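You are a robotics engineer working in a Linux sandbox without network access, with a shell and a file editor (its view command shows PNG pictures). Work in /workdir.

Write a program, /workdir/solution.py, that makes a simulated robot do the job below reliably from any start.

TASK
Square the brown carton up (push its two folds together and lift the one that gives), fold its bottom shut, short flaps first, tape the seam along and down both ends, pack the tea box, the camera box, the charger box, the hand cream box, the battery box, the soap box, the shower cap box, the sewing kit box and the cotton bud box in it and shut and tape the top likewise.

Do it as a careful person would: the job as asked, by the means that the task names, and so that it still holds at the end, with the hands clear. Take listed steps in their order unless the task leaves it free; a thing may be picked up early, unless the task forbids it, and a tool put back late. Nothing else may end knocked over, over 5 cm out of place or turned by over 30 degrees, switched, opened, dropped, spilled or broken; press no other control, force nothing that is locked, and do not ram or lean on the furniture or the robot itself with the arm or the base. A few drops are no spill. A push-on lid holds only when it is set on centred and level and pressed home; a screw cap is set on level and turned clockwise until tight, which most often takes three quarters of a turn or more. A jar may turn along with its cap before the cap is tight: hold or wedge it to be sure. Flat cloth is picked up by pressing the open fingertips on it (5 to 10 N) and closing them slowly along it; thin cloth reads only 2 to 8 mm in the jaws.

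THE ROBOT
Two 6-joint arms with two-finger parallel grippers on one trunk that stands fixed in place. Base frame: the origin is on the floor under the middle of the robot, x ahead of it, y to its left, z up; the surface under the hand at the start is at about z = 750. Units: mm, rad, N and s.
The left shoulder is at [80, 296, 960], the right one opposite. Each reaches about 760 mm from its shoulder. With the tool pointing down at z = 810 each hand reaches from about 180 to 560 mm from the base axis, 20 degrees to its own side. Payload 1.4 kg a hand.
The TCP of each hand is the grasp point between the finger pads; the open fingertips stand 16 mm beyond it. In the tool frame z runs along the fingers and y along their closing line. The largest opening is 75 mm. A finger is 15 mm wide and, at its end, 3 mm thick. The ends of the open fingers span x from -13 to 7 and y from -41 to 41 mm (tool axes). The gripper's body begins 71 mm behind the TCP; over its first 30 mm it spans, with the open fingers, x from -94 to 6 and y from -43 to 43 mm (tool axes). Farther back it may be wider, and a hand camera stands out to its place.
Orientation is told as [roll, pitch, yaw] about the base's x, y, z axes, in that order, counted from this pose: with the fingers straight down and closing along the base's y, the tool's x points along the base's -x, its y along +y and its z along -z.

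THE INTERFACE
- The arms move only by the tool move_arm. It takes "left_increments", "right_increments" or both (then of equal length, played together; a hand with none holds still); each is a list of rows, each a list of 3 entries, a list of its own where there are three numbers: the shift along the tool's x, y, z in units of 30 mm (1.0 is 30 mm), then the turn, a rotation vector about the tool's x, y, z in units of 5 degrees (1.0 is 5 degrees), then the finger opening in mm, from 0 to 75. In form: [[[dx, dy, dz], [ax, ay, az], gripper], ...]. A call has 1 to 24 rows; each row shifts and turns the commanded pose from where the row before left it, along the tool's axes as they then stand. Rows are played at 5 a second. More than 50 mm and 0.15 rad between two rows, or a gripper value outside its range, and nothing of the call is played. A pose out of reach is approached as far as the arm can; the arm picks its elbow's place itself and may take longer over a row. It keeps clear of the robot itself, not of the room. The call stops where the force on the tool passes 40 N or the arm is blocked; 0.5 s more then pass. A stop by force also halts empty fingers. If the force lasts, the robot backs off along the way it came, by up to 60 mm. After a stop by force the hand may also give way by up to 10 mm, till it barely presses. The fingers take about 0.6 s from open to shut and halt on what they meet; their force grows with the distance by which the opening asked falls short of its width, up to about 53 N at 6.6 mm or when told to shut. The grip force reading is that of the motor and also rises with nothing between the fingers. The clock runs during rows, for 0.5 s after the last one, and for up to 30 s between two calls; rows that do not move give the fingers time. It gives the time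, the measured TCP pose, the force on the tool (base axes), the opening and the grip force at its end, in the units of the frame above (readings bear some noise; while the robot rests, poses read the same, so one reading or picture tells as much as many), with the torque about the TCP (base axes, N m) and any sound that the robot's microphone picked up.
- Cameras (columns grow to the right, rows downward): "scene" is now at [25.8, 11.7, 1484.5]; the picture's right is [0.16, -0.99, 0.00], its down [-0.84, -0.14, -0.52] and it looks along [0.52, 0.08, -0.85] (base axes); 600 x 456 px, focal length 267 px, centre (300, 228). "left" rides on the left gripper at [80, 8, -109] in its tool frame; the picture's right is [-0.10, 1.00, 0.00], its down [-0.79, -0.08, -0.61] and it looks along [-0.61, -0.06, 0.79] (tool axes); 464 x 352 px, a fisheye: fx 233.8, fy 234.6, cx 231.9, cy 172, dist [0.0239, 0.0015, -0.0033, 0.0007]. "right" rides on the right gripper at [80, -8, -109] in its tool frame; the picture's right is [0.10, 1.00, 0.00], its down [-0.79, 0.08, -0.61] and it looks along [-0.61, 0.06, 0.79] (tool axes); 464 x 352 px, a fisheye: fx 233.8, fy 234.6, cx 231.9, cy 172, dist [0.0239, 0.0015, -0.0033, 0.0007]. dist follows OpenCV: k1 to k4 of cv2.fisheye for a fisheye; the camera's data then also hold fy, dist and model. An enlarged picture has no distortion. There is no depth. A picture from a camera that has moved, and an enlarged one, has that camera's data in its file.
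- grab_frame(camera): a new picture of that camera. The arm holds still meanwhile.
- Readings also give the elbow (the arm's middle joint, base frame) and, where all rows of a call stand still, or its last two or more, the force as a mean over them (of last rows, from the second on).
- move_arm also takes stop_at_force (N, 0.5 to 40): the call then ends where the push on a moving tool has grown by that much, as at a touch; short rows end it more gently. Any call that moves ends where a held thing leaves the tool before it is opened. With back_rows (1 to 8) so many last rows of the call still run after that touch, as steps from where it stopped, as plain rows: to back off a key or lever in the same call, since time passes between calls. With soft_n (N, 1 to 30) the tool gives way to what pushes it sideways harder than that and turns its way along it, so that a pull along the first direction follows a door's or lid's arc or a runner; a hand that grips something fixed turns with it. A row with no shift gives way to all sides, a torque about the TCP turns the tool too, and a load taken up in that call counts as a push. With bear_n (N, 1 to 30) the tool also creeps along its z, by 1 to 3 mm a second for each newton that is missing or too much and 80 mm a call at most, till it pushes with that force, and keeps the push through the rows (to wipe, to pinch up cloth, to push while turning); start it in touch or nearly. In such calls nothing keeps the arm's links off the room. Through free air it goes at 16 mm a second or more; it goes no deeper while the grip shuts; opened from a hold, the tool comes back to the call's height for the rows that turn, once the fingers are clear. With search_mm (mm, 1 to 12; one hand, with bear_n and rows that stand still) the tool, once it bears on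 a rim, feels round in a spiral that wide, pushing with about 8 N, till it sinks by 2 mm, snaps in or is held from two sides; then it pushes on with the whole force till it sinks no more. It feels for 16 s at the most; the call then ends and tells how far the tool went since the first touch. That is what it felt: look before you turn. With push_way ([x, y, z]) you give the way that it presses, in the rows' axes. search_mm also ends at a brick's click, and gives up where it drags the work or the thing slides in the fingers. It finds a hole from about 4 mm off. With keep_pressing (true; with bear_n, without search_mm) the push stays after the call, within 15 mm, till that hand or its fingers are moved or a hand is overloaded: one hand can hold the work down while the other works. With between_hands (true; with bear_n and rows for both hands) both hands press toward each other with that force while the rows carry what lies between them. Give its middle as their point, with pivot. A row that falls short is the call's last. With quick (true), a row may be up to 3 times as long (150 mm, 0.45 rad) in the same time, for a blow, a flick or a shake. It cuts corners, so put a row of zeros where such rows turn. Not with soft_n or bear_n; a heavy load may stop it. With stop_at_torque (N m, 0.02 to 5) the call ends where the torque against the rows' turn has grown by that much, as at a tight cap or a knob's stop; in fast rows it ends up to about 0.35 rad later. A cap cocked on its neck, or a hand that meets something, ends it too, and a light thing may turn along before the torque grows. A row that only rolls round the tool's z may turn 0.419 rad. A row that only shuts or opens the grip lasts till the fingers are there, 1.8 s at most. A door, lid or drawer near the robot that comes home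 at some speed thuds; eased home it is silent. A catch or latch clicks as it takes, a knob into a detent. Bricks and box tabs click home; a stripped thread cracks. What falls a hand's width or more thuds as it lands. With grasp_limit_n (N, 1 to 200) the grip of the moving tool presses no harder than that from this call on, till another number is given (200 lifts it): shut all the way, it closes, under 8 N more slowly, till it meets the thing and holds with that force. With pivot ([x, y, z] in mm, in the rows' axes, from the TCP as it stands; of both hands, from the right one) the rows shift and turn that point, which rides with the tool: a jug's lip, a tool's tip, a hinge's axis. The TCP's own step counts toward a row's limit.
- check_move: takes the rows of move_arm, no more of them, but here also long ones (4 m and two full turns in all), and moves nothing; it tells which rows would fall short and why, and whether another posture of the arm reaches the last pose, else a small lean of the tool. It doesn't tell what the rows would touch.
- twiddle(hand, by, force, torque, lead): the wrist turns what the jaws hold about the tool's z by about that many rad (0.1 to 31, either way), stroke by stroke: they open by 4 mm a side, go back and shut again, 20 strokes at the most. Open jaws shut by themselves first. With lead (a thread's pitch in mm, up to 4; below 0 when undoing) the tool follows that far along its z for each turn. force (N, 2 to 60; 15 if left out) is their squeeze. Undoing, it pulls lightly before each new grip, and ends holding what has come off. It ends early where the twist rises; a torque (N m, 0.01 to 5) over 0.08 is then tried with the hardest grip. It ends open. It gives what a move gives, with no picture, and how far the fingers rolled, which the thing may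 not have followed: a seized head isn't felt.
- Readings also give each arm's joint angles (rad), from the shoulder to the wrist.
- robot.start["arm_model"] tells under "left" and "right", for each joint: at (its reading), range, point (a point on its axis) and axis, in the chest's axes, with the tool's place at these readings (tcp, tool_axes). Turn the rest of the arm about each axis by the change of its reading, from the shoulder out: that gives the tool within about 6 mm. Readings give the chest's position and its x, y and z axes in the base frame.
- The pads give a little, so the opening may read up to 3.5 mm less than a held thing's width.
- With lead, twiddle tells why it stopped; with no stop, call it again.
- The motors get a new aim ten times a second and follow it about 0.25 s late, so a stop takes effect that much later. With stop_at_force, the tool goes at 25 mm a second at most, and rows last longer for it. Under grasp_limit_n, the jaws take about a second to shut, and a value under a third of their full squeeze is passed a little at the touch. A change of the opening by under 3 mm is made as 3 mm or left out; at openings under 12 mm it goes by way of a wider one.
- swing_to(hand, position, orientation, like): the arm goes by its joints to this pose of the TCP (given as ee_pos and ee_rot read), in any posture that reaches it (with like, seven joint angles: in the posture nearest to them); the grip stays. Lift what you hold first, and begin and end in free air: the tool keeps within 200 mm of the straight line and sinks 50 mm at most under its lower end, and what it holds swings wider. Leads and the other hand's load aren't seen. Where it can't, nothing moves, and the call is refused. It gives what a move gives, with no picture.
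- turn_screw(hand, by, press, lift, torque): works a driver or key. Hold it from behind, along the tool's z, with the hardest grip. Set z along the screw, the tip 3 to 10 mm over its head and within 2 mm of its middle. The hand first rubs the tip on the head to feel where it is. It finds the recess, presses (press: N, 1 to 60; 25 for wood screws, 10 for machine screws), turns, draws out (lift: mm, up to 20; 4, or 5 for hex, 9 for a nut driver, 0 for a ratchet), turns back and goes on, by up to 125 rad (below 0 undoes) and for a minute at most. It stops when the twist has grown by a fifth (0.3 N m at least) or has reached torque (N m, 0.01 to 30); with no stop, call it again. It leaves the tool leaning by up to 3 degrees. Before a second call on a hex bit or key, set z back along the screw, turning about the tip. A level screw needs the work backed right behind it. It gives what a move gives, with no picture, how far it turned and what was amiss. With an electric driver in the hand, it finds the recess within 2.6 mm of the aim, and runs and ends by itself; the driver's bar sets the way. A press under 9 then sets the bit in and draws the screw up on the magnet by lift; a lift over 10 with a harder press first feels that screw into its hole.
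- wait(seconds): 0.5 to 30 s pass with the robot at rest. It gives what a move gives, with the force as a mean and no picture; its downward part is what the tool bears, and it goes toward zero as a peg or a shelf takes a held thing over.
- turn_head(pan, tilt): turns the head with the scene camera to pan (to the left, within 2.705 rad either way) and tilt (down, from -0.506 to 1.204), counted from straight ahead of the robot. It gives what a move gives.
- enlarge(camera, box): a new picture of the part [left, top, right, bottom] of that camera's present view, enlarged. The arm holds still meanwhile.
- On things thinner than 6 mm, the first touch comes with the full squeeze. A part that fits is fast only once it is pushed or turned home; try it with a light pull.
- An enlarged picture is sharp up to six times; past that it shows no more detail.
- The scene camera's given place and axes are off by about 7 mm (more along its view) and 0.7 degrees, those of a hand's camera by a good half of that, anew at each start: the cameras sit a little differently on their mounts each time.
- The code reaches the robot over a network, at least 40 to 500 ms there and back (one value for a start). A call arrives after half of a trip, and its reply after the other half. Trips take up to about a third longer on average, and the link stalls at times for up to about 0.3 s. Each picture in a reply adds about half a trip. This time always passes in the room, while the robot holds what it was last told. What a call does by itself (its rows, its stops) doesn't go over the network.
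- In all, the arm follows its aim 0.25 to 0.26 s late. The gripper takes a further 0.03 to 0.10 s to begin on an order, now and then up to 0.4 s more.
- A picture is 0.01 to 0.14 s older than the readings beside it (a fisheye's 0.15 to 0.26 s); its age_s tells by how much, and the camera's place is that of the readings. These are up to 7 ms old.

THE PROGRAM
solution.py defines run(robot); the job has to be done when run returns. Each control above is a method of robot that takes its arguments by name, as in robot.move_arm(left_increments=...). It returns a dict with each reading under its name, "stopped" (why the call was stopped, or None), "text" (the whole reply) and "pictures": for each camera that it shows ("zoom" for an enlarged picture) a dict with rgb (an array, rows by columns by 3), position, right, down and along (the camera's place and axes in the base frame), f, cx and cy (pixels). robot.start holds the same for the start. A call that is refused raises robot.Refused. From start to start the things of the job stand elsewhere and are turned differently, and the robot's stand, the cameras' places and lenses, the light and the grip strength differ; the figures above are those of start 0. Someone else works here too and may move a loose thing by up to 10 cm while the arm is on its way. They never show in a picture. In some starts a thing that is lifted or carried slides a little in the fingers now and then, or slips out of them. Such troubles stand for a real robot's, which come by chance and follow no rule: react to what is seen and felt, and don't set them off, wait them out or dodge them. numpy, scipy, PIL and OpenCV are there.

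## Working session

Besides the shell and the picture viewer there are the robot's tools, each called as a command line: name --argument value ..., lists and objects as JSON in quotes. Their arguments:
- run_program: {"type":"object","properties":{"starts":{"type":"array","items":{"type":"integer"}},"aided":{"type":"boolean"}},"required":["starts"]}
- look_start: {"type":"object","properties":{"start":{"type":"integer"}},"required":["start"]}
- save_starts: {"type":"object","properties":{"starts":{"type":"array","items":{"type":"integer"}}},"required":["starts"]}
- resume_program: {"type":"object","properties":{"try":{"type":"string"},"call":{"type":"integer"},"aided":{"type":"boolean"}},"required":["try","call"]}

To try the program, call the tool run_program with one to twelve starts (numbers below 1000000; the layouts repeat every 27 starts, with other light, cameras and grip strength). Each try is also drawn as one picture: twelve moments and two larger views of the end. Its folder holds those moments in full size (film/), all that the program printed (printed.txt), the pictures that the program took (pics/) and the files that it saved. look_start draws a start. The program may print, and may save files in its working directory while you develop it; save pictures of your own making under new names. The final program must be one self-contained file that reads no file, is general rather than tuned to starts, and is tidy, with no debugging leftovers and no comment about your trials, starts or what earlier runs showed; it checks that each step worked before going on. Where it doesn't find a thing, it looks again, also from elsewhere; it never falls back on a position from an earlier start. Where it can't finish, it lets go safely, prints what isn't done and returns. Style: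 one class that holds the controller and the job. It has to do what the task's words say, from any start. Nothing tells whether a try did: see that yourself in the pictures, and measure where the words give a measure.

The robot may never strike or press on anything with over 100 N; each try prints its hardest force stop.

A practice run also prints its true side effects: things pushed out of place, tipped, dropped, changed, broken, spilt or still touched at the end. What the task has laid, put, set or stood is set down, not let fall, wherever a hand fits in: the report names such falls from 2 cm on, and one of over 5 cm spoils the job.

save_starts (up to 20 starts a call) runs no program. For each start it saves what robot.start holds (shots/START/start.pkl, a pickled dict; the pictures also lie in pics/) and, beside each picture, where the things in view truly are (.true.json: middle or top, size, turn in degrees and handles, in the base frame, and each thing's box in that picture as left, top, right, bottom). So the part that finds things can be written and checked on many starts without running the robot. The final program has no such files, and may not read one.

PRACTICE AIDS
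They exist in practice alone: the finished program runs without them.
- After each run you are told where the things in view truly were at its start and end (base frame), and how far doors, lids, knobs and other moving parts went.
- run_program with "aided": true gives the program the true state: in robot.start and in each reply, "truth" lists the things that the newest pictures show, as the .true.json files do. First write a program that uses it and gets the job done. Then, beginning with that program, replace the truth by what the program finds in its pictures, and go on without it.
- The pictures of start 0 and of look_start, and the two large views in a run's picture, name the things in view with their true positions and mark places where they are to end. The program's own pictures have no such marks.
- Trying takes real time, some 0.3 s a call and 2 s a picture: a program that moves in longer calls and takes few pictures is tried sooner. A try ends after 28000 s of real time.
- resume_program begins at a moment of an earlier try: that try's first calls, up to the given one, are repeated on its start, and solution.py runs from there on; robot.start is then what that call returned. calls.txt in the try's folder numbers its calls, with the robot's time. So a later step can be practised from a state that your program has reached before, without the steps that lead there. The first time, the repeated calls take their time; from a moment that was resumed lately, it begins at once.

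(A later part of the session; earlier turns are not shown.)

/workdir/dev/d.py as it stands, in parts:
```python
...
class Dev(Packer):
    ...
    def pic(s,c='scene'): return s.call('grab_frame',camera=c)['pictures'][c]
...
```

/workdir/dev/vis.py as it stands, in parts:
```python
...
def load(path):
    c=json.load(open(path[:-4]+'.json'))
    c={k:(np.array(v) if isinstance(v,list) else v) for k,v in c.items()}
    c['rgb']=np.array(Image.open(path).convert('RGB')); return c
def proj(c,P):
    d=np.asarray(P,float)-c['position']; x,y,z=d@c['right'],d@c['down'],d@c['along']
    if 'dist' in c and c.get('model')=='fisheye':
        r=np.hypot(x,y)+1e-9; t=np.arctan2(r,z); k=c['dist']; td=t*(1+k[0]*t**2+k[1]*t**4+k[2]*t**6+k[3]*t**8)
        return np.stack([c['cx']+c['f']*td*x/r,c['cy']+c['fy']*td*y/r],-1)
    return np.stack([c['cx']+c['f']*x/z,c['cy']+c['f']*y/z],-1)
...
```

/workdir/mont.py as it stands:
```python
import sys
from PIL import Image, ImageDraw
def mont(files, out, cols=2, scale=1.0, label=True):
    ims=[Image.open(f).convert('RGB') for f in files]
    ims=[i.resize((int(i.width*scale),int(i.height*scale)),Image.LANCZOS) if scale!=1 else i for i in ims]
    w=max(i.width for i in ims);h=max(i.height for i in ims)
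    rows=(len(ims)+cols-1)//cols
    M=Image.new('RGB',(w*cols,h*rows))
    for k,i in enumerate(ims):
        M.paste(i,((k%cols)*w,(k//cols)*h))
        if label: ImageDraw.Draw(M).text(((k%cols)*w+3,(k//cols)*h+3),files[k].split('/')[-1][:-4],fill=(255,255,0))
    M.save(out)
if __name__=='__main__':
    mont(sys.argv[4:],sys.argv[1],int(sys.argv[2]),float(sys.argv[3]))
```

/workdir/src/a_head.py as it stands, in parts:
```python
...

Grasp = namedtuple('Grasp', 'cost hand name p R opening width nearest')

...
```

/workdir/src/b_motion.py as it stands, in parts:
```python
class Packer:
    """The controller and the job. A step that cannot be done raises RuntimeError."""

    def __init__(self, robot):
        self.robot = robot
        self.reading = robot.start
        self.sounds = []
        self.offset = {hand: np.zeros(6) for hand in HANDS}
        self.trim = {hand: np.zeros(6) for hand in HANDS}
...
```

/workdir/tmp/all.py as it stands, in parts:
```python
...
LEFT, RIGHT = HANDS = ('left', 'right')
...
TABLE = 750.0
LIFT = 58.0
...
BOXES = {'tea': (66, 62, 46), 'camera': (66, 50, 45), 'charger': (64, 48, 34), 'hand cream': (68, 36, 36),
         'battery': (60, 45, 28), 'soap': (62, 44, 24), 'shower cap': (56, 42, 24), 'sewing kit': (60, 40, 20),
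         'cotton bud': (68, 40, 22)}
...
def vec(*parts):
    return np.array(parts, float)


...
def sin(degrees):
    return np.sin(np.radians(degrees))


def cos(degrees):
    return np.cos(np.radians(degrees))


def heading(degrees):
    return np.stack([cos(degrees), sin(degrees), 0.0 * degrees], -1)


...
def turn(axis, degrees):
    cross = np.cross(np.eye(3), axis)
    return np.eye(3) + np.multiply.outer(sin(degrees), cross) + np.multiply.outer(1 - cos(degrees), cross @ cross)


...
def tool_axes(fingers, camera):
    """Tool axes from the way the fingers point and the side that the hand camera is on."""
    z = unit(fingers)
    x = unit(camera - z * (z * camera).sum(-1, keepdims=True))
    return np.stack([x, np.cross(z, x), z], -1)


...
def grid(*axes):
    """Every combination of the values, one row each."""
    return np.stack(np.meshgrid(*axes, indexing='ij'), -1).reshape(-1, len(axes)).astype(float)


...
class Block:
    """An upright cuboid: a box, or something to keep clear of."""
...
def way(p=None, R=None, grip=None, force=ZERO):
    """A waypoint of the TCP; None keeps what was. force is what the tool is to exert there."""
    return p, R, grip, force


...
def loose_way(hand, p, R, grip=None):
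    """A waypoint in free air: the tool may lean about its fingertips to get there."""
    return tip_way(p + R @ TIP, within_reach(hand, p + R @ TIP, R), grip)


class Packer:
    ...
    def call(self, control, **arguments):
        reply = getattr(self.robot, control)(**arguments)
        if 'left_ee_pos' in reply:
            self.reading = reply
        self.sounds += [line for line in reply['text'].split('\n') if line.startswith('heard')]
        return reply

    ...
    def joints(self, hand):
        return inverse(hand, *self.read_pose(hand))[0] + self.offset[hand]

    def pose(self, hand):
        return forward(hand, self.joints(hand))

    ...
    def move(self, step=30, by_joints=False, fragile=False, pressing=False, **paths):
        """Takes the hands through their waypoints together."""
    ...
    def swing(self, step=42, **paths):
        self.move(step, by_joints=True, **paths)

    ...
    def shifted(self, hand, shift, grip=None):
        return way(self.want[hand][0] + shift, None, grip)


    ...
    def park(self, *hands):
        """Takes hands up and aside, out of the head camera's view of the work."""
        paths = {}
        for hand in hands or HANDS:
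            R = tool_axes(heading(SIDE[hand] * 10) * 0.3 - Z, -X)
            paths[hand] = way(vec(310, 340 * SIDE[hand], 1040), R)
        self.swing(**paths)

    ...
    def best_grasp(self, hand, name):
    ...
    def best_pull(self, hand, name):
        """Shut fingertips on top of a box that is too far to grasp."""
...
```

View /workdir/tmp/a.png

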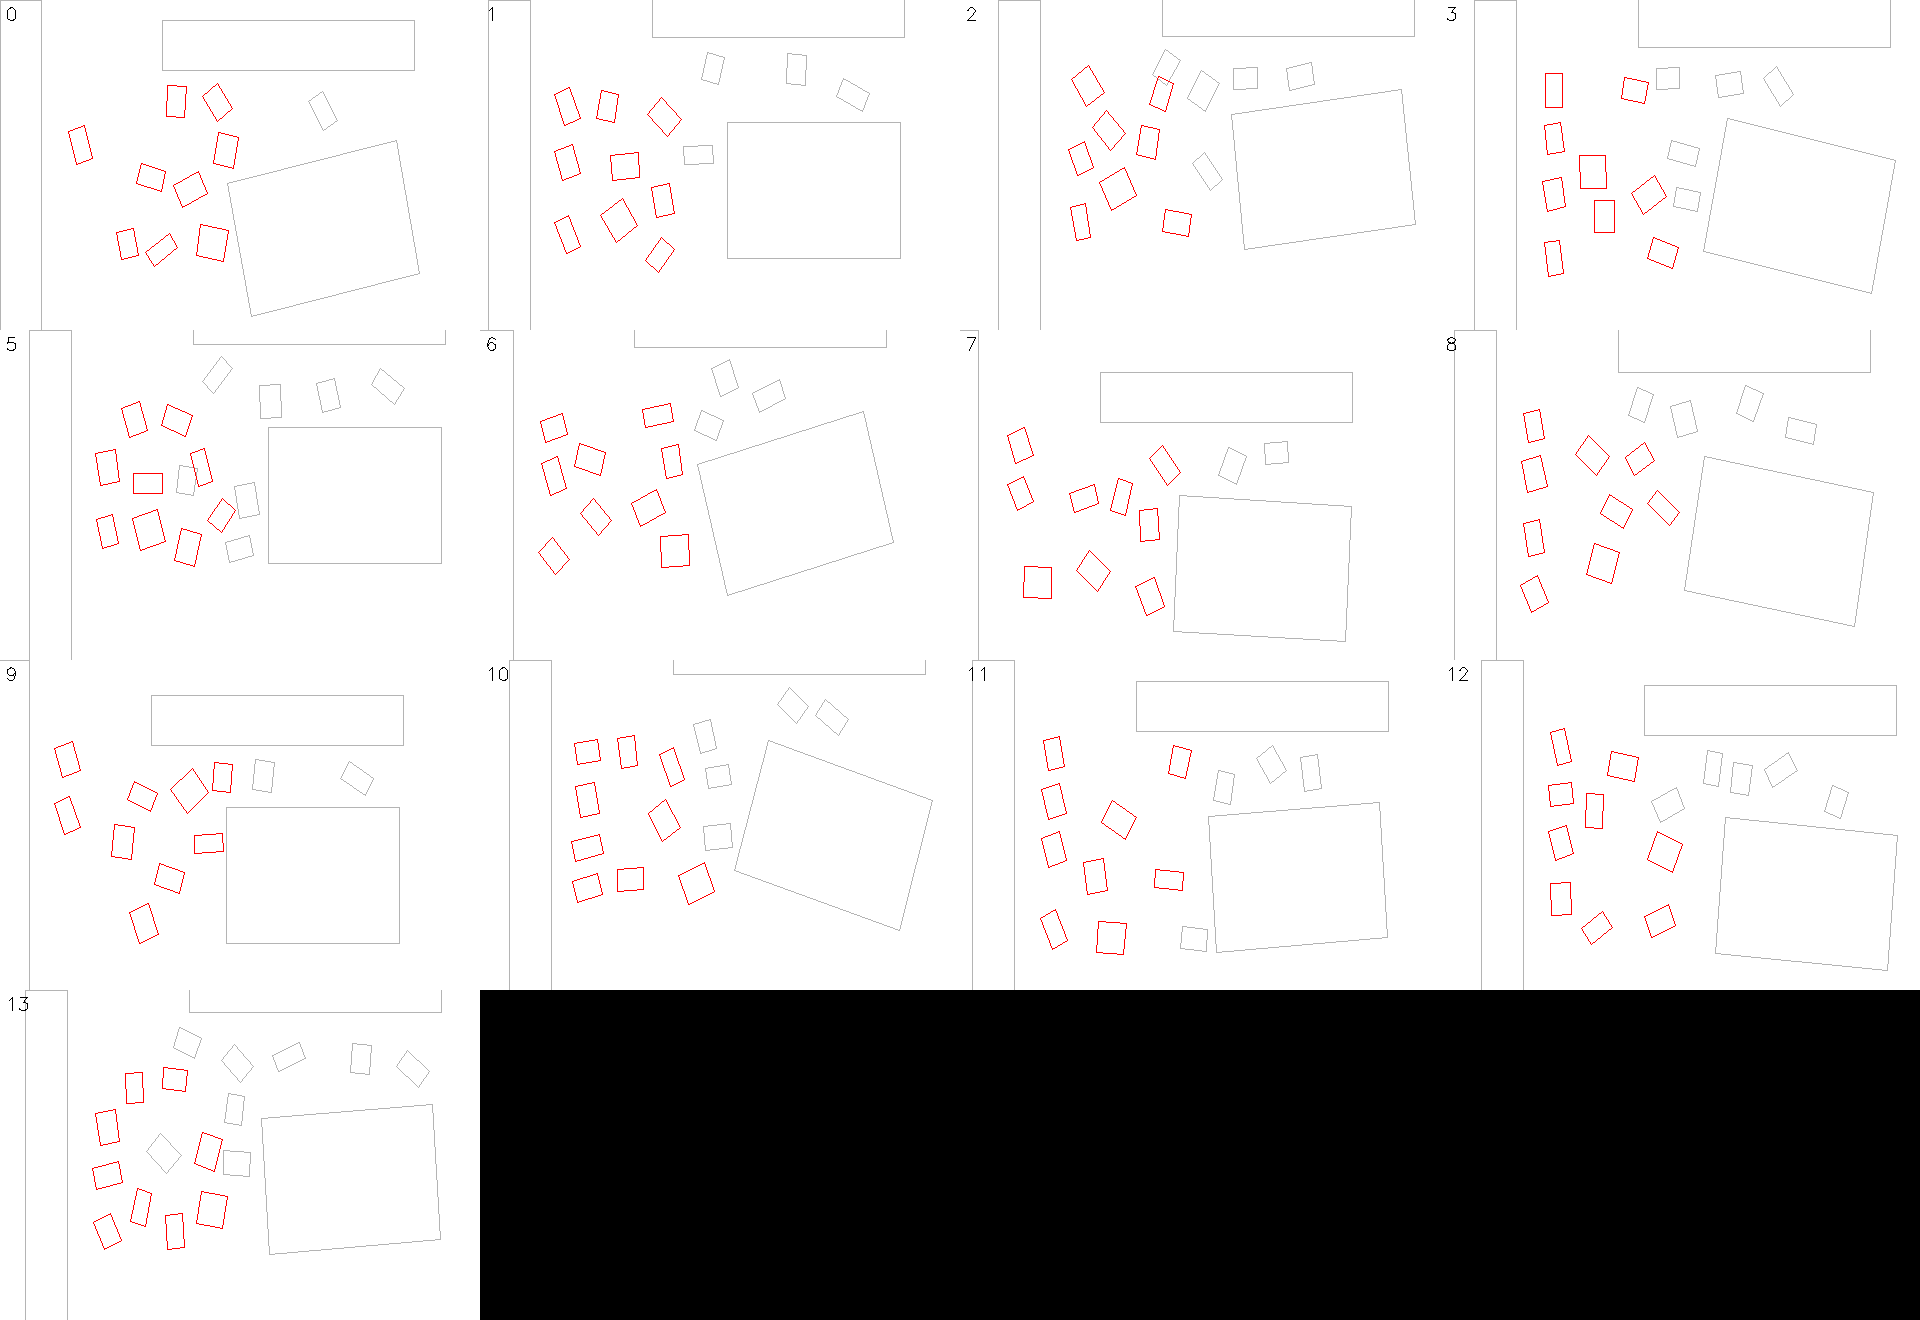

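```bash
cd /workdir && cat >> src/e_boxes.py <<'E'

    # ---------------------------------------------------------------- moving boxes

    def hover(self, grasp):
        """Takes an empty hand across the table to LIFT above a grasp."""
        hand, (p, R) = grasp.hand, self.want[grasp.hand][:2]
        self.swing(**{hand: [loose_way(hand, np.r_[p[:2], max(p[2], 870)], R),
                             loose_way(hand, np.r_[grasp.p[:2], 880], grasp.R, grasp.opening)]})
        self.move(**{hand: way(grasp.p + LIFT * Z, grasp.R)})
E
cat > dev/e1.py <<'E'
def run(robot):
    s=Dev(robot); D=[]
    def keep(kind,pic,h=None,**k): D.append(dict(kind=kind,h=h,pic=pic,q=h and s.joints(h),want=h and s.want[h],drift=h and s.drift[h].copy(),**k))
    s.swing(**{h:loose_way(h,s.want[h][0]*[1,1,0]+1040*Z,s.want[h][1]) for h in HANDS}); s.park(); s.call('turn_head',pan=0,tilt=1.0); c=s.pic(); keep('head',c)
    from vis import proj
    for P in((480,270,770),(560,-90,770),(450,-470,770)):
        w=c['f']*.42; u=np.clip(proj(c,vec(*P)),[w,w*.76],[600-w,456-w*.76])
        keep('zoom',s.call('enlarge',camera='scene',box=[int(b) for b in(u[0]-w,u[1]-w*.76,u[0]+w,u[1]+w*.76)])['pictures']['zoom'])
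    T=s.T; s.boxes={n:Block(vec(*T[n+' box']['centre']),T[n+' box']['yaw'],BOXES[n]) for n in BOXES if n+' box' in T}; C=T['brown carton']['centre']
    s.fixtures={'sheet':Block(vec(max(b.centre[0] for b in s.boxes.values())+112,C[1],780),0,(100,600,120)),'wall':Block(vec(400,C[1]+640,1000),0,(900,100,600))}
    for h,P in((LEFT,[(400,200,900,0,85,0),(420,100,900,-30,55,0),(380,40,930,-60,40,60),(480,230,900,-10,75,-80),(400,120,900,0,25,0)]),
               (RIGHT,[(400,0,900,40,85,0),(450,-80,900,35,55,0),(400,-40,930,70,45,-70),(400,-30,930,30,80,-100),(400,-120,900,10,25,0),(420,-150,960,60,45,70)])):
        for x,y,z,az,pi,ro in P:
            R=tool_axes(heading(az)*cos(pi)-Z*sin(pi),-heading(az))@turn(Z,ro)
            s.swing(**{h:loose_way(h,vec(x,y,z),R,75)}); keep('cal',s.pic(h),h)
        for n in s.boxes:
            g=min(s.best_grasp(k,n)._replace(cost=s.best_grasp(k,n).cost+12*(k==RIGHT)) for k in HANDS)
            if g.cost>900: g=min(s.best_pull(k,n) for k in HANDS)
            if g.hand==h and g.cost<900:
                s.hover(g); keep('box',s.pic(h),h,name=n); print(n,h,round(g.cost),s.pose(h)[0]-s.want[h][0])
        if h==LEFT: s.swing(left=s.shifted(LEFT,80*Z)) if 0 else None
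        p,R=s.want[h][:2]; s.swing(**{h:loose_way(h,np.r_[p[:2],900],R)}); s.park(h)
    if 'blue tape gun' in T:
        t=T['blue tape gun']; grip=vec(*t['handles'][0][:2],TABLE+30)+48*heading(t['yaw'])
        s.swing(right=loose_way(RIGHT,grip+90*Z,tool_axes(-Z,-heading(t['yaw'])),60)); keep('gun',s.pic(RIGHT),RIGHT); s.park()
    pickle.dump((D,s.T),open('D.pkl','wb')); print('t',s.reading['t'])
E
python3 - <<'E'
import re
t=open('/workdir/dev/d.py').read(); print('ok')
E
cat src/*.py > tmp/all.py; python3 -c "exec(open('tmp/all.py').read())"
```

```text
ok
```

run_program --starts '[0,2,3,5,6,7]' --aided true

```text
start 0: the program ran to its end; ended at 89 s after 64 calls; force stops 0; side effects: none; picture: runs/093_start0/film.png
truly, at the start (base frame, mm): brown carton middle [375.0, -38.0, 752.0], turned -78.0 degrees; tea box middle [364.0, 145.0, 773.0], turned -100.0 degrees; brown carton inside top [331.0, -47.0, 838.0], turned -78.0 degrees; camera box middle [471.0, 197.0, 772.0], turned -64.0 degrees; charger box middle [549.0, 112.0, 767.0], turned 169.0 degrees; hand cream box middle [350.0, 265.0, 768.0], turned 124.0 degrees; battery box middle [645.0, 132.0, 764.0], turned 36.0 degrees; soap box middle [647.0, 230.0, 762.0], turned 177.0 degrees; shower cap box middle [362.0, 346.0, 762.0], turned -168.0 degrees; sewing kit box middle [495.0, 290.0, 760.0], turned 75.0 degrees; cotton bud box middle [628.0, -119.0, 761.0], turned -148.0 degrees; brown carton front bottom flap middle [283.0, -57.0, 752.0], turned to 0.0 degrees (shut 90.0, open 0.0); brown carton left bottom flap middle [279.0, -22.0, 759.0], turned to 0.0 degrees (shut 90.0, open 0.0); brown carton left wall middle [367.0, -4.0, 759.0], turned to 2.0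 degrees (shut 90.0, open 0.0); brown carton back bottom flap middle [317.0, -223.0, 762.0], turned to 0.0 degrees (shut 90.0, open 0.0); brown carton back wall middle [409.0, -204.0, 762.0], turned to 178.0 degrees (shut 90.0, open 0.0)
truly, at the end (base frame, mm): tea box middle [364.0, 145.0, 773.0], turned -100.0 degrees; brown carton inside top [331.0, -47.0, 838.0], turned -78.0 degrees; camera box middle [471.0, 197.0, 772.0], turned -64.0 degrees; charger box middle [549.0, 112.0, 767.0], turned 169.0 degrees; hand cream box middle [350.0, 265.0, 768.0], turned 124.0 degrees; battery box middle [645.0, 132.0, 764.0], turned 36.0 degrees; soap box middle [647.0, 230.0, 762.0], turned 177.0 degrees; shower cap box middle [362.0, 346.0, 762.0], turned -168.0 degrees; sewing kit box middle [495.0, 290.0, 760.0], turned 75.0 degrees; cotton bud box middle [628.0, -119.0, 761.0], turned -148.0 degrees; brown carton back bottom flap middle [317.0, -223.0, 762.0], turned to 0.0 degrees (shut 90.0, open 0.0); brown carton back wall middle [409.0, -204.0, 762.0], turned to 178.0 degrees (shut 90.0, open 0.0); brown carton back top flap middle [501.0, -185.0, 762.0], turned to 0.0 degrees (shut 90.0, open 0.0); blue tape gun middle [550.0, -367.0, 779.0], turned 3.0 degrees; brown carton front bottom flap middle [283.0, -57.0, 752.0], turned to 0.0 degrees (shut 90.0, open 0.0); brown carton left bottom flap middle [279.0, -22.0, 759.0], turned to 0.0 degrees (shut 90.0, open 0.0)
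truly, parts that move: brown carton front bottom flap turns from 90 (shut) to 0 (open) degrees: 0 at the start, 0 to 0 on the way, 0 at the end; brown carton left bottom flap turns from 90 (shut) to 0 (open) degrees: 0 at the start, 0 to 0 on the way, 0 at the end; brown carton left wall turns from 90 (shut) to 0 (open) degrees: 2 at the start, 2 to 2 on the way, 2 at the end; brown carton back bottom flap turns from 90 (shut) to 0 (open) degrees: 0 at the start, 0 to 0 on the way, 0 at the end; brown carton back wall turns from 90 (shut) to 0 (open) degrees: 178 at the start, 178 to 178 on the way, 178 at the end; brown carton back top flap turns from 90 (shut) to 0 (open) degrees: 0 at the start, 0 to 0 on the way, 0 at the end; brown carton left top flap turns from 90 (shut) to 0 (open) degrees: 0 at the start, 0 to 0 on the way, 0 at the end; brown carton front top flap turns from 90 (shut) to 0 (open) degrees: 0 at the start, 0 to 0 on the way, 0 at the end

start 2: the program ran to its end; ended at 91 s after 64 calls; force stops 0; side effects: none; picture: runs/093_start2/film.png
truly, at the start (base frame, mm): tea box middle [472.0, 274.0, 773.0], turned 117.0 degrees; brown carton inside top [455.0, -137.0, 838.0], turned -83.0 degrees; camera box middle [668.0, 70.0, 772.0], turned 149.0 degrees; charger box middle [589.0, 296.0, 767.0], turned -136.0 degrees; hand cream box middle [507.0, 61.0, 768.0], turned 39.0 degrees; battery box middle [697.0, -161.0, 764.0], turned -80.0 degrees; soap box middle [404.0, 134.0, 762.0], turned -99.0 degrees; shower cap box middle [693.0, -30.0, 762.0], turned 91.0 degrees; sewing kit box middle [715.0, 159.0, 760.0], turned 148.0 degrees; brown carton left bottom flap middle [406.0, -108.0, 759.0], turned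 to 0.0 degrees (shut 90.0, open 0.0); brown carton front bottom flap middle [406.0, -143.0, 752.0], turned to 0.0 degrees (shut 90.0, open 0.0); brown carton left wall middle [495.0, -96.0, 759.0], turned to 2.0 degrees (shut 90.0, open 0.0); brown carton back bottom flap middle [428.0, -311.0, 762.0], turned to 0.0 degrees (shut 90.0, open 0.0); brown carton back wall middle [521.0, -300.0, 762.0], turned to 178.0 degrees (shut 90.0, open 0.0); brown carton left top flap middle [584.0, -85.0, 759.0], turned to 0.0 degrees (shut 90.0, open 0.0); brown carton front top flap middle [592.0, -119.0, 752.0], turned to 0.0 degrees (shut 90.0, open 0.0)
truly, at the end (base frame, mm): tea box middle [472.0, 274.0, 773.0], turned 117.0 degrees; brown carton inside top [455.0, -137.0, 838.0], turned -83.0 degrees; camera box middle [668.0, 70.0, 772.0], turned 149.0 degrees; charger box middle [589.0, 296.0, 767.0], turned -136.0 degrees; hand cream box middle [507.0, 61.0, 768.0], turned 39.0 degrees; battery box middle [697.0, -161.0, 764.0], turned -80.0 degrees; soap box middle [404.0, 134.0, 762.0], turned -99.0 degrees; shower cap box middle [693.0, -30.0, 762.0], turned 91.0 degrees; sewing kit box middle [715.0, 159.0, 760.0], turned 148.0 degrees; cotton bud box middle [731.0, -290.0, 761.0], turned -51.0 degrees; brown carton back bottom flap middle [428.0, -311.0, 762.0], turned to 0.0 degrees (shut 90.0, open 0.0); brown carton back wall middle [521.0, -300.0, 762.0], turned to 178.0 degrees (shut 90.0, open 0.0); brown carton front bottom flap middle [406.0, -143.0, 752.0], turned to 0.0 degrees (shut 90.0, open 0.0); brown carton left bottom flap middle [406.0, -108.0, 759.0], turned to 0.0 degrees (shut 90.0, open 0.0); brown carton left wall middle [495.0, -96.0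, 759.0], turned to 2.0 degrees (shut 90.0, open 0.0); blue tape gun middle [577.0, -488.0, 779.0], turned 19.0 degrees
truly, parts that move: brown carton left bottom flap turns from 90 (shut) to 0 (open) degrees: 0 at the start, 0 to 0 on the way, 0 at the end; brown carton front bottom flap turns from 90 (shut) to 0 (open) degrees: 0 at the start, 0 to 0 on the way, 0 at the end; brown carton left wall turns from 90 (shut) to 0 (open) degrees: 2 at the start, 2 to 2 on the way, 2 at the end; brown carton back bottom flap turns from 90 (shut) to 0 (open) degrees: 0 at the start, 0 to 0 on the way, 0 at the end; brown carton back wall turns from 90 (shut) to 0 (open) degrees: 178 at the start, 178 to 178 on the way, 178 at the end; brown carton left top flap turns from 90 (shut) to 0 (open) degrees: 0 at the start, 0 to 0 on the way, 0 at the end; brown carton front top flap turns from 90 (shut) to 0 (open) degrees: 0 at the start, 0 to 0 on the way, 0 at the end; brown carton back top flap turns from 90 (shut) to 0 (open) degrees: 0 at the start, 0 to 0 on the way, 0 at the end

start 3: the program ran to its end; ended at 99 s after 64 calls; force stops 0; side effects: none; picture: runs/093_start3/film.png
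truly, at the start (base frame, mm): tea box middle [506.0, 286.0, 773.0], turned -179.0 degrees; brown carton inside top [412.0, -115.0, 838.0], turned -102.0 degrees; camera box middle [460.0, 153.0, 772.0], turned 124.0 degrees; charger box middle [417.0, 258.0, 767.0], turned 179.0 degrees; hand cream box middle [543.0, 70.0, 768.0], turned -103.0 degrees; battery box middle [681.0, -39.0, 764.0], turned -83.0 degrees; soap box middle [344.0, 119.0, 762.0], turned -110.0 degrees; shower cap box middle [693.0, 107.0, 762.0], turned -89.0 degrees; sewing kit box middle [451.0, 62.0, 760.0], turned -100.0 degrees; cotton bud box middle [677.0, -156.0, 761.0], turned -143.0 degrees; brown carton front bottom flap middle [364.0, -104.0, 752.0], turned to 0.0 degrees (shut 90.0, open 0.0); brown carton left bottom flap middle [375.0, -71.0, 759.0], turned to 0.0 degrees (shut 90.0, open 0.0); brown carton back bottom flap middle [329.0, -271.0, 762.0], turned to 0.0 degrees (shut 90.0, open 0.0); brown carton left wall middle [463.0, -89.0, 759.0], turned to 2.0 degrees (shut 90.0, open 0.0); brown carton back wall middle [421.0, -290.0, 762.0], turned to 178.0 degrees (shut 90.0, open 0.0); brown carton left top flap middle [551.0, -108.0, 759.0], turned to 0.0 degrees (shut 90.0, open 0.0)
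truly, at the end (base frame, mm): brown carton middle [456.0, -124.0, 752.0], turned -102.0 degrees; tea box middle [506.0, 286.0, 773.0], turned -179.0 degrees; brown carton inside top [412.0, -115.0, 838.0], turned -102.0 degrees; camera box middle [460.0, 153.0, 772.0], turned 124.0 degrees; charger box middle [417.0, 258.0, 767.0], turned 179.0 degrees; hand cream box middle [543.0, 70.0, 768.0], turned -103.0 degrees; battery box middle [681.0, -39.0, 764.0], turned -83.0 degrees; soap box middle [344.0, 119.0, 762.0], turned -110.0 degrees; shower cap box middle [693.0, 107.0, 762.0], turned -89.0 degrees; sewing kit box middle [451.0, 62.0, 760.0], turned -100.0 degrees; cotton bud box middle [677.0, -156.0, 761.0], turned -143.0 degrees; brown carton back bottom flap middle [329.0, -271.0, 762.0], turned to 0.0 degrees (shut 90.0, open 0.0); brown carton back wall middle [421.0, -290.0, 762.0], turned to 178.0 degrees (shut 90.0, open 0.0); brown carton back top flap middle [512.0, -309.0, 762.0], turned to 0.0 degrees (shut 90.0, open 0.0); brown carton front bottom flap middle [364.0, -104.0, 752.0], turned to 0.0 degrees (shut 90.0, open 0.0); blue tape gun middle [517.0, -479.0, 779.0], turned -17.0 degrees
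truly, parts that move: brown carton front bottom flap turns from 90 (shut) to 0 (open) degrees: 0 at the start, 0 to 0 on the way, 0 at the end; brown carton left bottom flap turns from 90 (shut) to 0 (open) degrees: 0 at the start, 0 to 0 on the way, 0 at the end; brown carton back bottom flap turns from 90 (shut) to 0 (open) degrees: 0 at the start, 0 to 0 on the way, 0 at the end; brown carton left wall turns from 90 (shut) to 0 (open) degrees: 2 at the start, 2 to 2 on the way, 2 at the end; brown carton back wall turns from 90 (shut) to 0 (open) degrees: 178 at the start, 178 to 178 on the way, 178 at the end; brown carton left top flap turns from 90 (shut) to 0 (open) degrees: 0 at the start, 0 to 0 on the way, 0 at the end; brown carton back top flap turns from 90 (shut) to 0 (open) degrees: 0 at the start, 0 to 0 on the way, 0 at the end; brown carton front top flap turns from 90 (shut) to 0 (open) degrees: 0 at the start, 0 to 0 on the way, 0 at the end

start 5: the program ran to its end; ended at 106 s after 64 calls; force stops 0; side effects: none; picture: runs/093_start5/film.png
truly, at the start (base frame, mm): tea box middle [450.0, 295.0, 773.0], turned 16.0 degrees; brown carton inside top [475.0, -110.0, 838.0], turned -90.0 degrees; camera box middle [707.0, 6.0, 772.0], turned 1.0 degrees; charger box middle [509.0, 62.0, 767.0], turned 10.0 degrees; hand cream box middle [760.0, 132.0, 768.0], turned 138.0 degrees; battery box middle [719.0, -132.0, 764.0], turned 14.0 degrees; soap box middle [669.0, 229.0, 762.0], turned 69.0 degrees; shower cap box middle [549.0, 205.0, 762.0], turned 172.0 degrees; sewing kit box middle [412.0, 80.0, 760.0], turned 104.0 degrees; cotton bud box middle [737.0, -273.0, 761.0], turned -125.0 degrees; brown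 carton front bottom flap middle [426.0, -110.0, 752.0], turned to 0.0 degrees (shut 90.0, open 0.0); brown carton left bottom flap middle [430.0, -75.0, 759.0], turned to 0.0 degrees (shut 90.0, open 0.0); brown carton back bottom flap middle [426.0, -280.0, 762.0], turned to 0.0 degrees (shut 90.0, open 0.0); brown carton left wall middle [520.0, -75.0, 759.0], turned to 2.0 degrees (shut 90.0, open 0.0); brown carton back wall middle [520.0, -280.0, 762.0], turned to 178.0 degrees (shut 90.0, open 0.0); brown carton left top flap middle [610.0, -75.0, 759.0], turned to 0.0 degrees (shut 90.0, open 0.0)
truly, at the end (base frame, mm): brown carton middle [520.0, -110.0, 752.0], turned -90.0 degrees; tea box middle [450.0, 295.0, 773.0], turned 16.0 degrees; brown carton inside top [475.0, -110.0, 838.0], turned -90.0 degrees; camera box middle [707.0, 6.0, 772.0], turned 1.0 degrees; charger box middle [509.0, 62.0, 767.0], turned 10.0 degrees; hand cream box middle [760.0, 132.0, 768.0], turned 138.0 degrees; battery box middle [719.0, -132.0, 764.0], turned 14.0 degrees; soap box middle [669.0, 229.0, 762.0], turned 69.0 degrees; shower cap box middle [549.0, 205.0, 762.0], turned 172.0 degrees; sewing kit box middle [412.0, 80.0, 760.0], turned 104.0 degrees; cotton bud box middle [737.0, -273.0, 761.0], turned -125.0 degrees; brown carton back bottom flap middle [426.0, -280.0, 762.0], turned to 0.0 degrees (shut 90.0, open 0.0); brown carton back wall middle [520.0, -280.0, 762.0], turned to 178.0 degrees (shut 90.0, open 0.0); blue tape gun middle [517.0, -467.0, 779.0], turned 5.0 degrees; brown carton front bottom flap middle [426.0, -110.0, 752.0], turned to 0.0 degrees (shut 90.0, open 0.0); brown carton left bottom flap middle [430.0, -75.0, 759.0], turned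 to 0.0 degrees (shut 90.0, open 0.0)
truly, parts that move: brown carton front bottom flap turns from 90 (shut) to 0 (open) degrees: 0 at the start, 0 to 0 on the way, 0 at the end; brown carton left bottom flap turns from 90 (shut) to 0 (open) degrees: 0 at the start, 0 to 0 on the way, 0 at the end; brown carton back bottom flap turns from 90 (shut) to 0 (open) degrees: 0 at the start, 0 to 0 on the way, 0 at the end; brown carton left wall turns from 90 (shut) to 0 (open) degrees: 2 at the start, 2 to 2 on the way, 2 at the end; brown carton back wall turns from 90 (shut) to 0 (open) degrees: 178 at the start, 178 to 178 on the way, 178 at the end; brown carton left top flap turns from 90 (shut) to 0 (open) degrees: 0 at the start, 0 to 0 on the way, 0 at the end; brown carton back top flap turns from 90 (shut) to 0 (open) degrees: 0 at the start, 0 to 0 on the way, 0 at the end; brown carton front top flap turns from 90 (shut) to 0 (open) degrees: 0 at the start, 0 to 0 on the way, 0 at the end

start 6: the program ran to its end; ended at 92 s after 65 calls; force stops 0; side effects: none; picture: runs/093_start6/film.png
truly, at the start (base frame, mm): brown carton middle [481.0, -19.0, 752.0], turned -75.0 degrees; tea box middle [408.0, 186.0, 773.0], turned -88.0 degrees; brown carton inside top [438.0, -30.0, 838.0], turned -75.0 degrees; camera box middle [494.0, 248.0, 772.0], turned 115.0 degrees; charger box middle [591.0, 388.0, 767.0], turned -106.0 degrees; hand cream box middle [679.0, 226.0, 768.0], turned -80.0 degrees; battery box middle [754.0, 67.0, 764.0], turned 21.0 degrees; soap box middle [476.0, 374.0, 762.0], turned -136.0 degrees; shower cap box middle [659.0, 105.0, 762.0], turned 69.0 degrees; sewing kit box middle [587.0, 192.0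, 760.0], turned 10.0 degrees; cotton bud box middle [718.0, -39.0, 761.0], turned -66.0 degrees; brown carton left bottom flap middle [385.0, -8.0, 759.0], turned to 0.0 degrees (shut 90.0, open 0.0); brown carton front bottom flap middle [390.0, -43.0, 752.0], turned to 0.0 degrees (shut 90.0, open 0.0); brown carton left wall middle [472.0, 15.0, 759.0], turned to 2.0 degrees (shut 90.0, open 0.0); brown carton back bottom flap middle [433.0, -207.0, 762.0], turned to 0.0 degrees (shut 90.0, open 0.0); brown carton left top flap middle [559.0, 38.0, 759.0], turned to 0.0 degrees (shut 90.0, open 0.0)
truly, at the end (base frame, mm): brown carton middle [481.0, -19.0, 752.0], turned -75.0 degrees; tea box middle [408.0, 186.0, 773.0], turned -88.0 degrees; brown carton inside top [438.0, -30.0, 838.0], turned -75.0 degrees; camera box middle [494.0, 248.0, 772.0], turned 115.0 degrees; charger box middle [591.0, 388.0, 767.0], turned -106.0 degrees; hand cream box middle [679.0, 226.0, 768.0], turned -80.0 degrees; battery box middle [754.0, 67.0, 764.0], turned 21.0 degrees; soap box middle [476.0, 374.0, 762.0], turned -136.0 degrees; shower cap box middle [659.0, 105.0, 762.0], turned 69.0 degrees; sewing kit box middle [587.0, 192.0, 760.0], turned 10.0 degrees; cotton bud box middle [718.0, -39.0, 761.0], turned -66.0 degrees; brown carton back bottom flap middle [433.0, -207.0, 762.0], turned to 0.0 degrees (shut 90.0, open 0.0); brown carton back wall middle [524.0, -183.0, 762.0], turned to 178.0 degrees (shut 90.0, open 0.0); blue tape gun middle [561.0, -412.0, 779.0], turned 9.0 degrees; brown carton front bottom flap middle [390.0, -43.0, 752.0], turned to 0.0 degrees (shut 90.0, open 0.0); brown carton left bottom flap middle [385.0, -8.0, 759.0], turned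 to 0.0 degrees (shut 90.0, open 0.0)
truly, parts that move: brown carton left bottom flap turns from 90 (shut) to 0 (open) degrees: 0 at the start, 0 to 0 on the way, 0 at the end; brown carton front bottom flap turns from 90 (shut) to 0 (open) degrees: 0 at the start, 0 to 0 on the way, 0 at the end; brown carton left wall turns from 90 (shut) to 0 (open) degrees: 2 at the start, 2 to 2 on the way, 2 at the end; brown carton back bottom flap turns from 90 (shut) to 0 (open) degrees: 0 at the start, 0 to 0 on the way, 0 at the end; brown carton left top flap turns from 90 (shut) to 0 (open) degrees: 0 at the start, 0 to 0 on the way, 0 at the end; brown carton back wall turns from 90 (shut) to 0 (open) degrees: 178 at the start, 178 to 178 on the way, 178 at the end; brown carton front top flap turns from 90 (shut) to 0 (open) degrees: 0 at the start, 0 to 0 on the way, 0 at the end; brown carton back top flap turns from 90 (shut) to 0 (open) degrees: 0 at the start, 0 to 0 on the way, 0 at the end

start 7: the program ran to its end; ended at 96 s after 64 calls; force stops 0; side effects: none; picture: runs/093_start7/film.png
truly, at the start (base frame, mm): brown carton middle [377.0, 15.0, 752.0], turned -93.0 degrees; tea box middle [345.0, 465.0, 773.0], turned 89.0 degrees; brown carton inside top [332.0, 18.0, 838.0], turned -93.0 degrees; camera box middle [368.0, 332.0, 772.0], turned 51.0 degrees; charger box middle [317.0, 197.0, 767.0], turned 23.0 degrees; hand cream box middle [516.0, 265.0, 768.0], turned -16.0 degrees; battery box middle [578.0, 1.0, 764.0], turned 157.0 degrees; soap box middle [460.0, 199.0, 762.0], turned -177.0 degrees; shower cap box middle [604.0, -104.0, 762.0], turned -87.0 degrees; sewing kit box middle [513.0, 354.0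, 760.0], turned -74.0 degrees; cotton bud box middle [579.0, 162.0, 761.0], turned 39.0 degrees; brown carton front bottom flap middle [283.0, 20.0, 752.0], turned to 0.0 degrees (shut 90.0, open 0.0); brown carton left bottom flap middle [289.0, 55.0, 759.0], turned to 0.0 degrees (shut 90.0, open 0.0); brown carton back bottom flap middle [273.0, -149.0, 762.0], turned to 0.0 degrees (shut 90.0, open 0.0); brown carton left wall middle [379.0, 50.0, 759.0], turned to 2.0 degrees (shut 90.0, open 0.0); brown carton back wall middle [367.0, -154.0, 762.0], turned to 178.0 degrees (shut 90.0, open 0.0)
truly, at the end (base frame, mm): tea box middle [345.0, 465.0, 773.0], turned 89.0 degrees; brown carton inside top [332.0, 18.0, 838.0], turned -93.0 degrees; camera box middle [368.0, 332.0, 772.0], turned 51.0 degrees; charger box middle [317.0, 197.0, 767.0], turned 23.0 degrees; hand cream box middle [516.0, 265.0, 768.0], turned -16.0 degrees; battery box middle [578.0, 1.0, 764.0], turned 157.0 degrees; soap box middle [460.0, 199.0, 762.0], turned -177.0 degrees; shower cap box middle [604.0, -104.0, 762.0], turned -87.0 degrees; sewing kit box middle [513.0, 354.0, 760.0], turned -74.0 degrees; cotton bud box middle [579.0, 162.0, 761.0], turned 39.0 degrees; blue tape gun middle [471.0, -357.0, 779.0], turned -19.0 degrees; brown carton right bottom flap middle [275.0, -184.0, 755.0], turned to -0.0 degrees (shut 90.0, open 0.0); brown carton back bottom flap middle [273.0, -149.0, 762.0], turned to 0.0 degrees (shut 90.0, open 0.0); brown carton back wall middle [367.0, -154.0, 762.0], turned to 178.0 degrees (shut 90.0, open 0.0); brown carton back top flap middle [461.0, -160.0, 762.0], turned to 0.0 degrees (shut 90.0, open 0.0); brown carton left bottom flap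 middle [289.0, 55.0, 759.0], turned to 0.0 degrees (shut 90.0, open 0.0)
truly, parts that move: brown carton front bottom flap turns from 90 (shut) to 0 (open) degrees: 0 at the start, 0 to 0 on the way, 0 at the end; brown carton left bottom flap turns from 90 (shut) to 0 (open) degrees: 0 at the start, 0 to 0 on the way, 0 at the end; brown carton back bottom flap turns from 90 (shut) to 0 (open) degrees: 0 at the start, 0 to 0 on the way, 0 at the end; brown carton left wall turns from 90 (shut) to 0 (open) degrees: 2 at the start, 2 to 2 on the way, 2 at the end; brown carton back wall turns from 90 (shut) to 0 (open) degrees: 178 at the start, 178 to 178 on the way, 178 at the end; brown carton back top flap turns from 90 (shut) to 0 (open) degrees: 0 at the start, 0 to 0 on the way, 0 at the end; brown carton left top flap turns from 90 (shut) to 0 (open) degrees: 0 at the start, 0 to 0 on the way, 0 at the end; brown carton front top flap turns from 90 (shut) to 0 (open) degrees: 0 at the start, 0 to 0 on the way, 0 at the end
```

```bash
cd /workdir; cat runs/093_start5/log.txt | cut -c1-150; ls runs/093_start5/pics/*.png | xargs -n1 basename | tr '\n' ' '; python3 mont.py tmp/a.png 4 0.72 $(ls runs/093_start5/pics/*{scene,zoom}.png | tail -4) $(ls runs/093_start7/pics/*{scene,zoom}.png | tail -4) $(ls runs/093_start5/pics/*left.png | tail -4)
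```

```text
tea left 10 [-0.1  0.3 -0.3]
charger left 0 [-0.8 -0.9 -2.1]
hand cream left 40 [-2.7  0.5 -0.1]
soap left 12 [2.7 0.7 4.9]
shower cap left 0 [-0.4 -0.5  4.4]
sewing kit left 0 [ 0.6 -2.6 -0.4]
camera right 15 [1.1 1.3 3.7]
battery right 21 [ 1.1 -1.   6.1]
cotton bud right 62 [0.1 1.3 3.9]
t 105.4
000_left.png 000_right.png 000_scene.png 004_scene.png 005_zoom.png 006_zoom.png 007_zoom.png 009_left.png 012_left.png 014_left.png 018_left.png 021_left.png 024_left.png 028_left.png 032_left.png 036_left.png 039_left.png 043_left.png 048_right.png 051_right.png 053_right.png 056_right.png 059_right.png 061_right.png 065_right.png 069_right.png 072_right.png 078_right.png 
```

View /workdir/tmp/a.png

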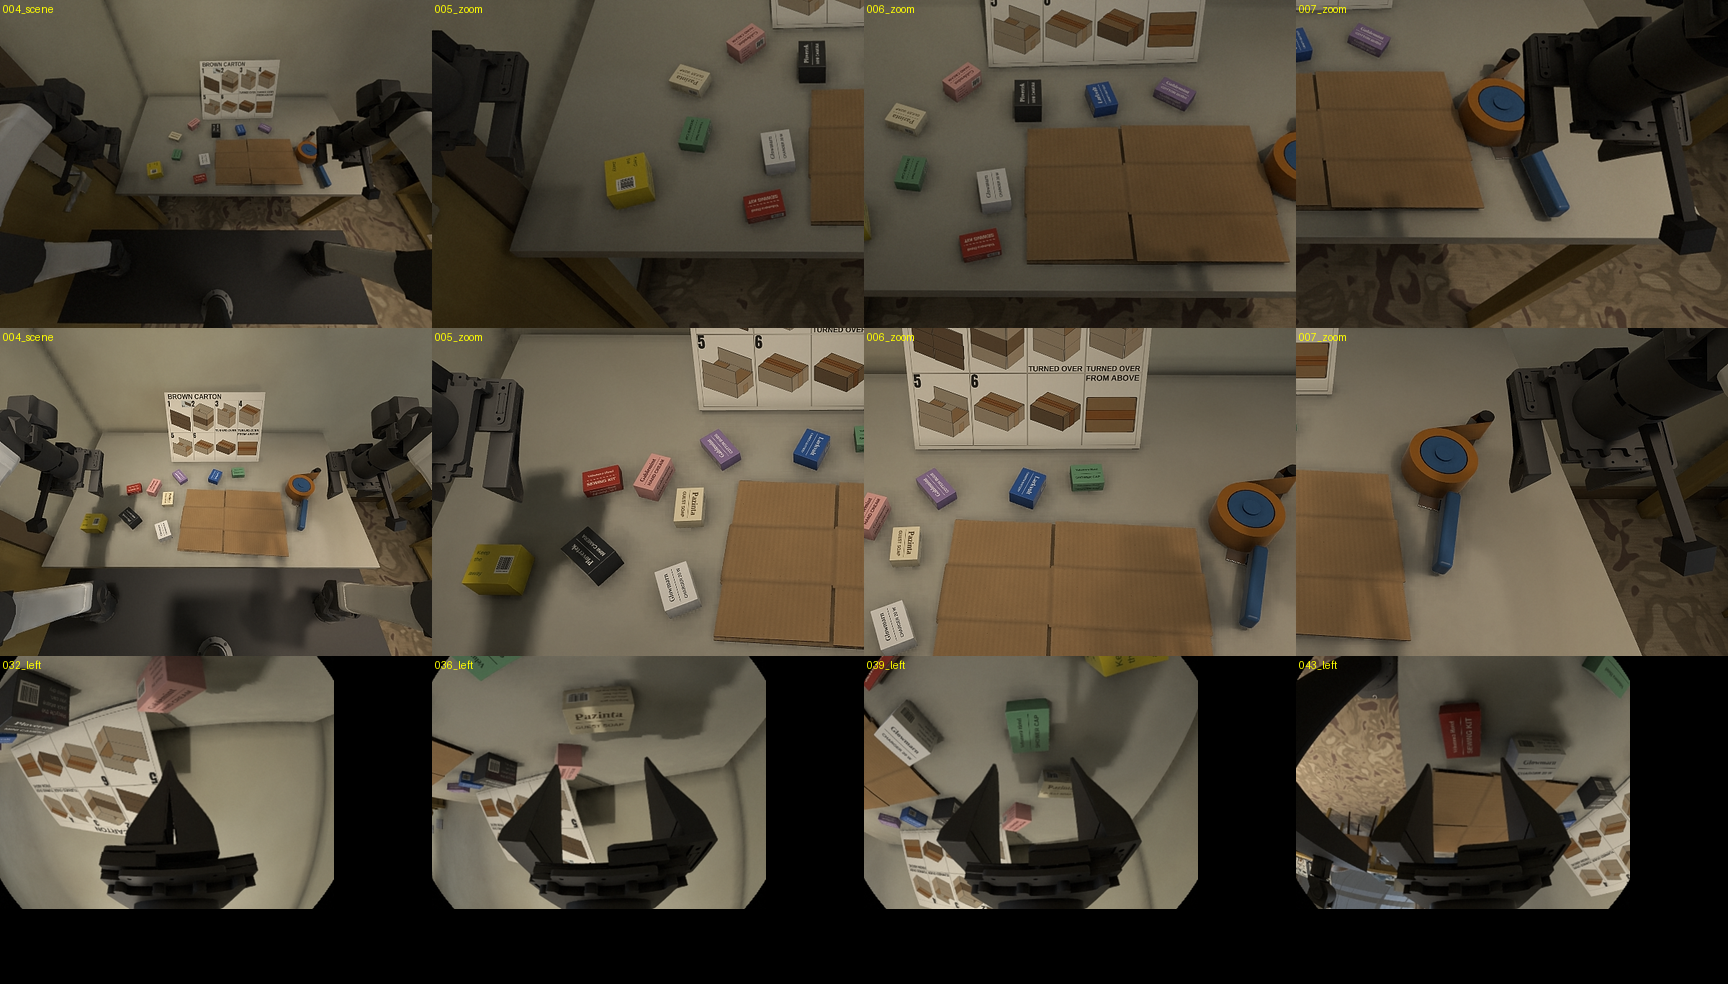

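```bash
cd /workdir && python3 - <<'E'
import sys,pickle,glob; sys.path.insert(0,'dev'); from vis import *
exec(open('tmp/all.py').read()); np.set_printoptions(precision=2,suppress=True,linewidth=200)
out={}
for f in sorted(glob.glob('runs/093_start*/D.pkl')):
    D,T=pickle.load(open(f,'rb'))
    for d in D[1:3]:
        c={k:(np.array(v) if isinstance(v,(list,tuple)) else v) for k,v in d['pic'].items()}; L=np.log(c['rgb'].astype(float)+8)
        def samp(P):
            u=proj(c,P).astype(int); ok=(u>0).all(1)&(u[:,0]<L.shape[1])&(u[:,1]<L.shape[0])
            return np.median(L[u[ok,1],u[ok,0]],0) if ok.mean()>.8 else None
        for n,s in {**BOXES,'carton':(100,100,20)}.items():
            t=T[n+' box' if n!='carton' else 'brown carton']; C=vec(*t['centre'][:2],750)
            top=samp(C+(grid(np.linspace(-.3,.3,7),np.linspace(-.3,.3,7),(1,))*s)@turn(Z,-t['yaw'])); ring=samp(C+(65 if n!='carton' else 170)*heading(np.arange(0,360,10.)))
            if top is None or ring is None: continue
            e=top-ring; out.setdefault(n,[]).append([e[0]-e[1],e[2]-e[1],e[1]])
    print(f,c['rgb'].shape,ring)
for n,v in out.items(): v=np.array(v); print(n,len(v),np.median(v,0),v.min(0),v.max(0))
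E
```

```text
runs/093_start0/D.pkl (456, 600, 3) None
runs/093_start2/D.pkl (456, 600, 3) [5.01 4.77 4.52]
runs/093_start3/D.pkl (456, 600, 3) [4.62 4.43 4.26]
runs/093_start5/D.pkl (456, 600, 3) [4.48 4.32 4.14]
runs/093_start6/D.pkl (456, 600, 3) [4.99 4.88 4.66]
runs/093_start7/D.pkl (456, 600, 3) None
tea 8 [ 0.07 -1.23  0.25] [ 0.05 -1.39  0.14] [ 0.09 -0.71  0.35]
camera 10 [-0.03  0.08 -0.95] [-0.08  0.   -1.11] [-0.01  0.11 -0.84]
charger 8 [-0.02  0.07  0.41] [-0.03  0.06  0.35] [-0.02  0.08  0.44]
hand cream 10 [0.25 0.06 0.07] [0.24 0.05 0.04] [0.27 0.07 0.1 ]
battery 10 [-0.44  0.59 -0.44] [-0.54  0.45 -0.5 ] [-0.31  0.62 -0.33]
soap 11 [ 0.03 -0.07  0.33] [ 0.02 -0.1   0.32] [ 0.04 -0.05  0.4 ]
shower cap 10 [-0.33 -0.14  0.02] [-0.37 -0.16 -0.02] [-0.31 -0.12  0.08]
sewing kit 10 [ 0.82 -0.11 -0.77] [ 0.73 -0.15 -0.91] [ 0.93 -0.05 -0.63]
cotton bud 8 [ 0.13  0.36 -0.26] [ 0.05  0.26 -0.29] [ 0.14  0.38 -0.08]
carton 4 [ 0.07 -0.19 -0.05] [ 0.04 -0.22 -0.1 ] [ 0.13 -0.14 -0.03]
```

```bash
cd /workdir && python3 - <<'E'
p='src/a_head.py'; t=open(p).read()
t=t.replace("""Grasp = namedtuple""","""# Tints against the table's: the logarithms of red over green, blue over green, and green.
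TINTS = {'tea': (0.07, -1.1, 0.25), 'camera': (-0.03, 0.08, -0.95), 'charger': (-0.02, 0.07, 0.41),
         'hand cream': (0.25, 0.06, 0.07), 'battery': (-0.44, 0.59, -0.44), 'soap': (0.03, -0.07, 0.33),
         'shower cap': (-0.33, -0.14, 0.02), 'sewing kit': (0.82, -0.11, -0.77), 'cotton bud': (0.13, 0.36, -0.26)}

Grasp = namedtuple""")
i=t.index('class Packer:')
head,packer=t[:i],t[i:]
open('src/a_head.py','w').write(head.rstrip()+'\n')
b=open('src/b_motion.py').read()
open('src/c_motion.py','w').write('\n\n'+packer+b if not b.startswith('class') else b)
E
head -c 600 src/b_motion.py; echo ......; grep -n "class Packer" src/*.py
```

```text
class Packer:
    """The controller and the job. A step that cannot be done raises RuntimeError."""

    def __init__(self, robot):
        self.robot = robot
        self.reading = robot.start
        self.sounds = []
        self.offset = {hand: np.zeros(6) for hand in HANDS}
        self.trim = {hand: np.zeros(6) for hand in HANDS}
        self.drift = {hand: np.zeros(6) for hand in HANDS}
        self.contact = {hand: TIP for hand in HANDS}
        self.load = {hand: (0.0, ZERO) for hand in HANDS}
        self.sent = {hand: self.read_pose(hand) for hand in HANDS}
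        self.want = {hand:......
src/b_motion.py:1:class Packer:Traceback (most recent call last):
  File "<stdin>", line 8, in <module>
ValueError: substring not found
```

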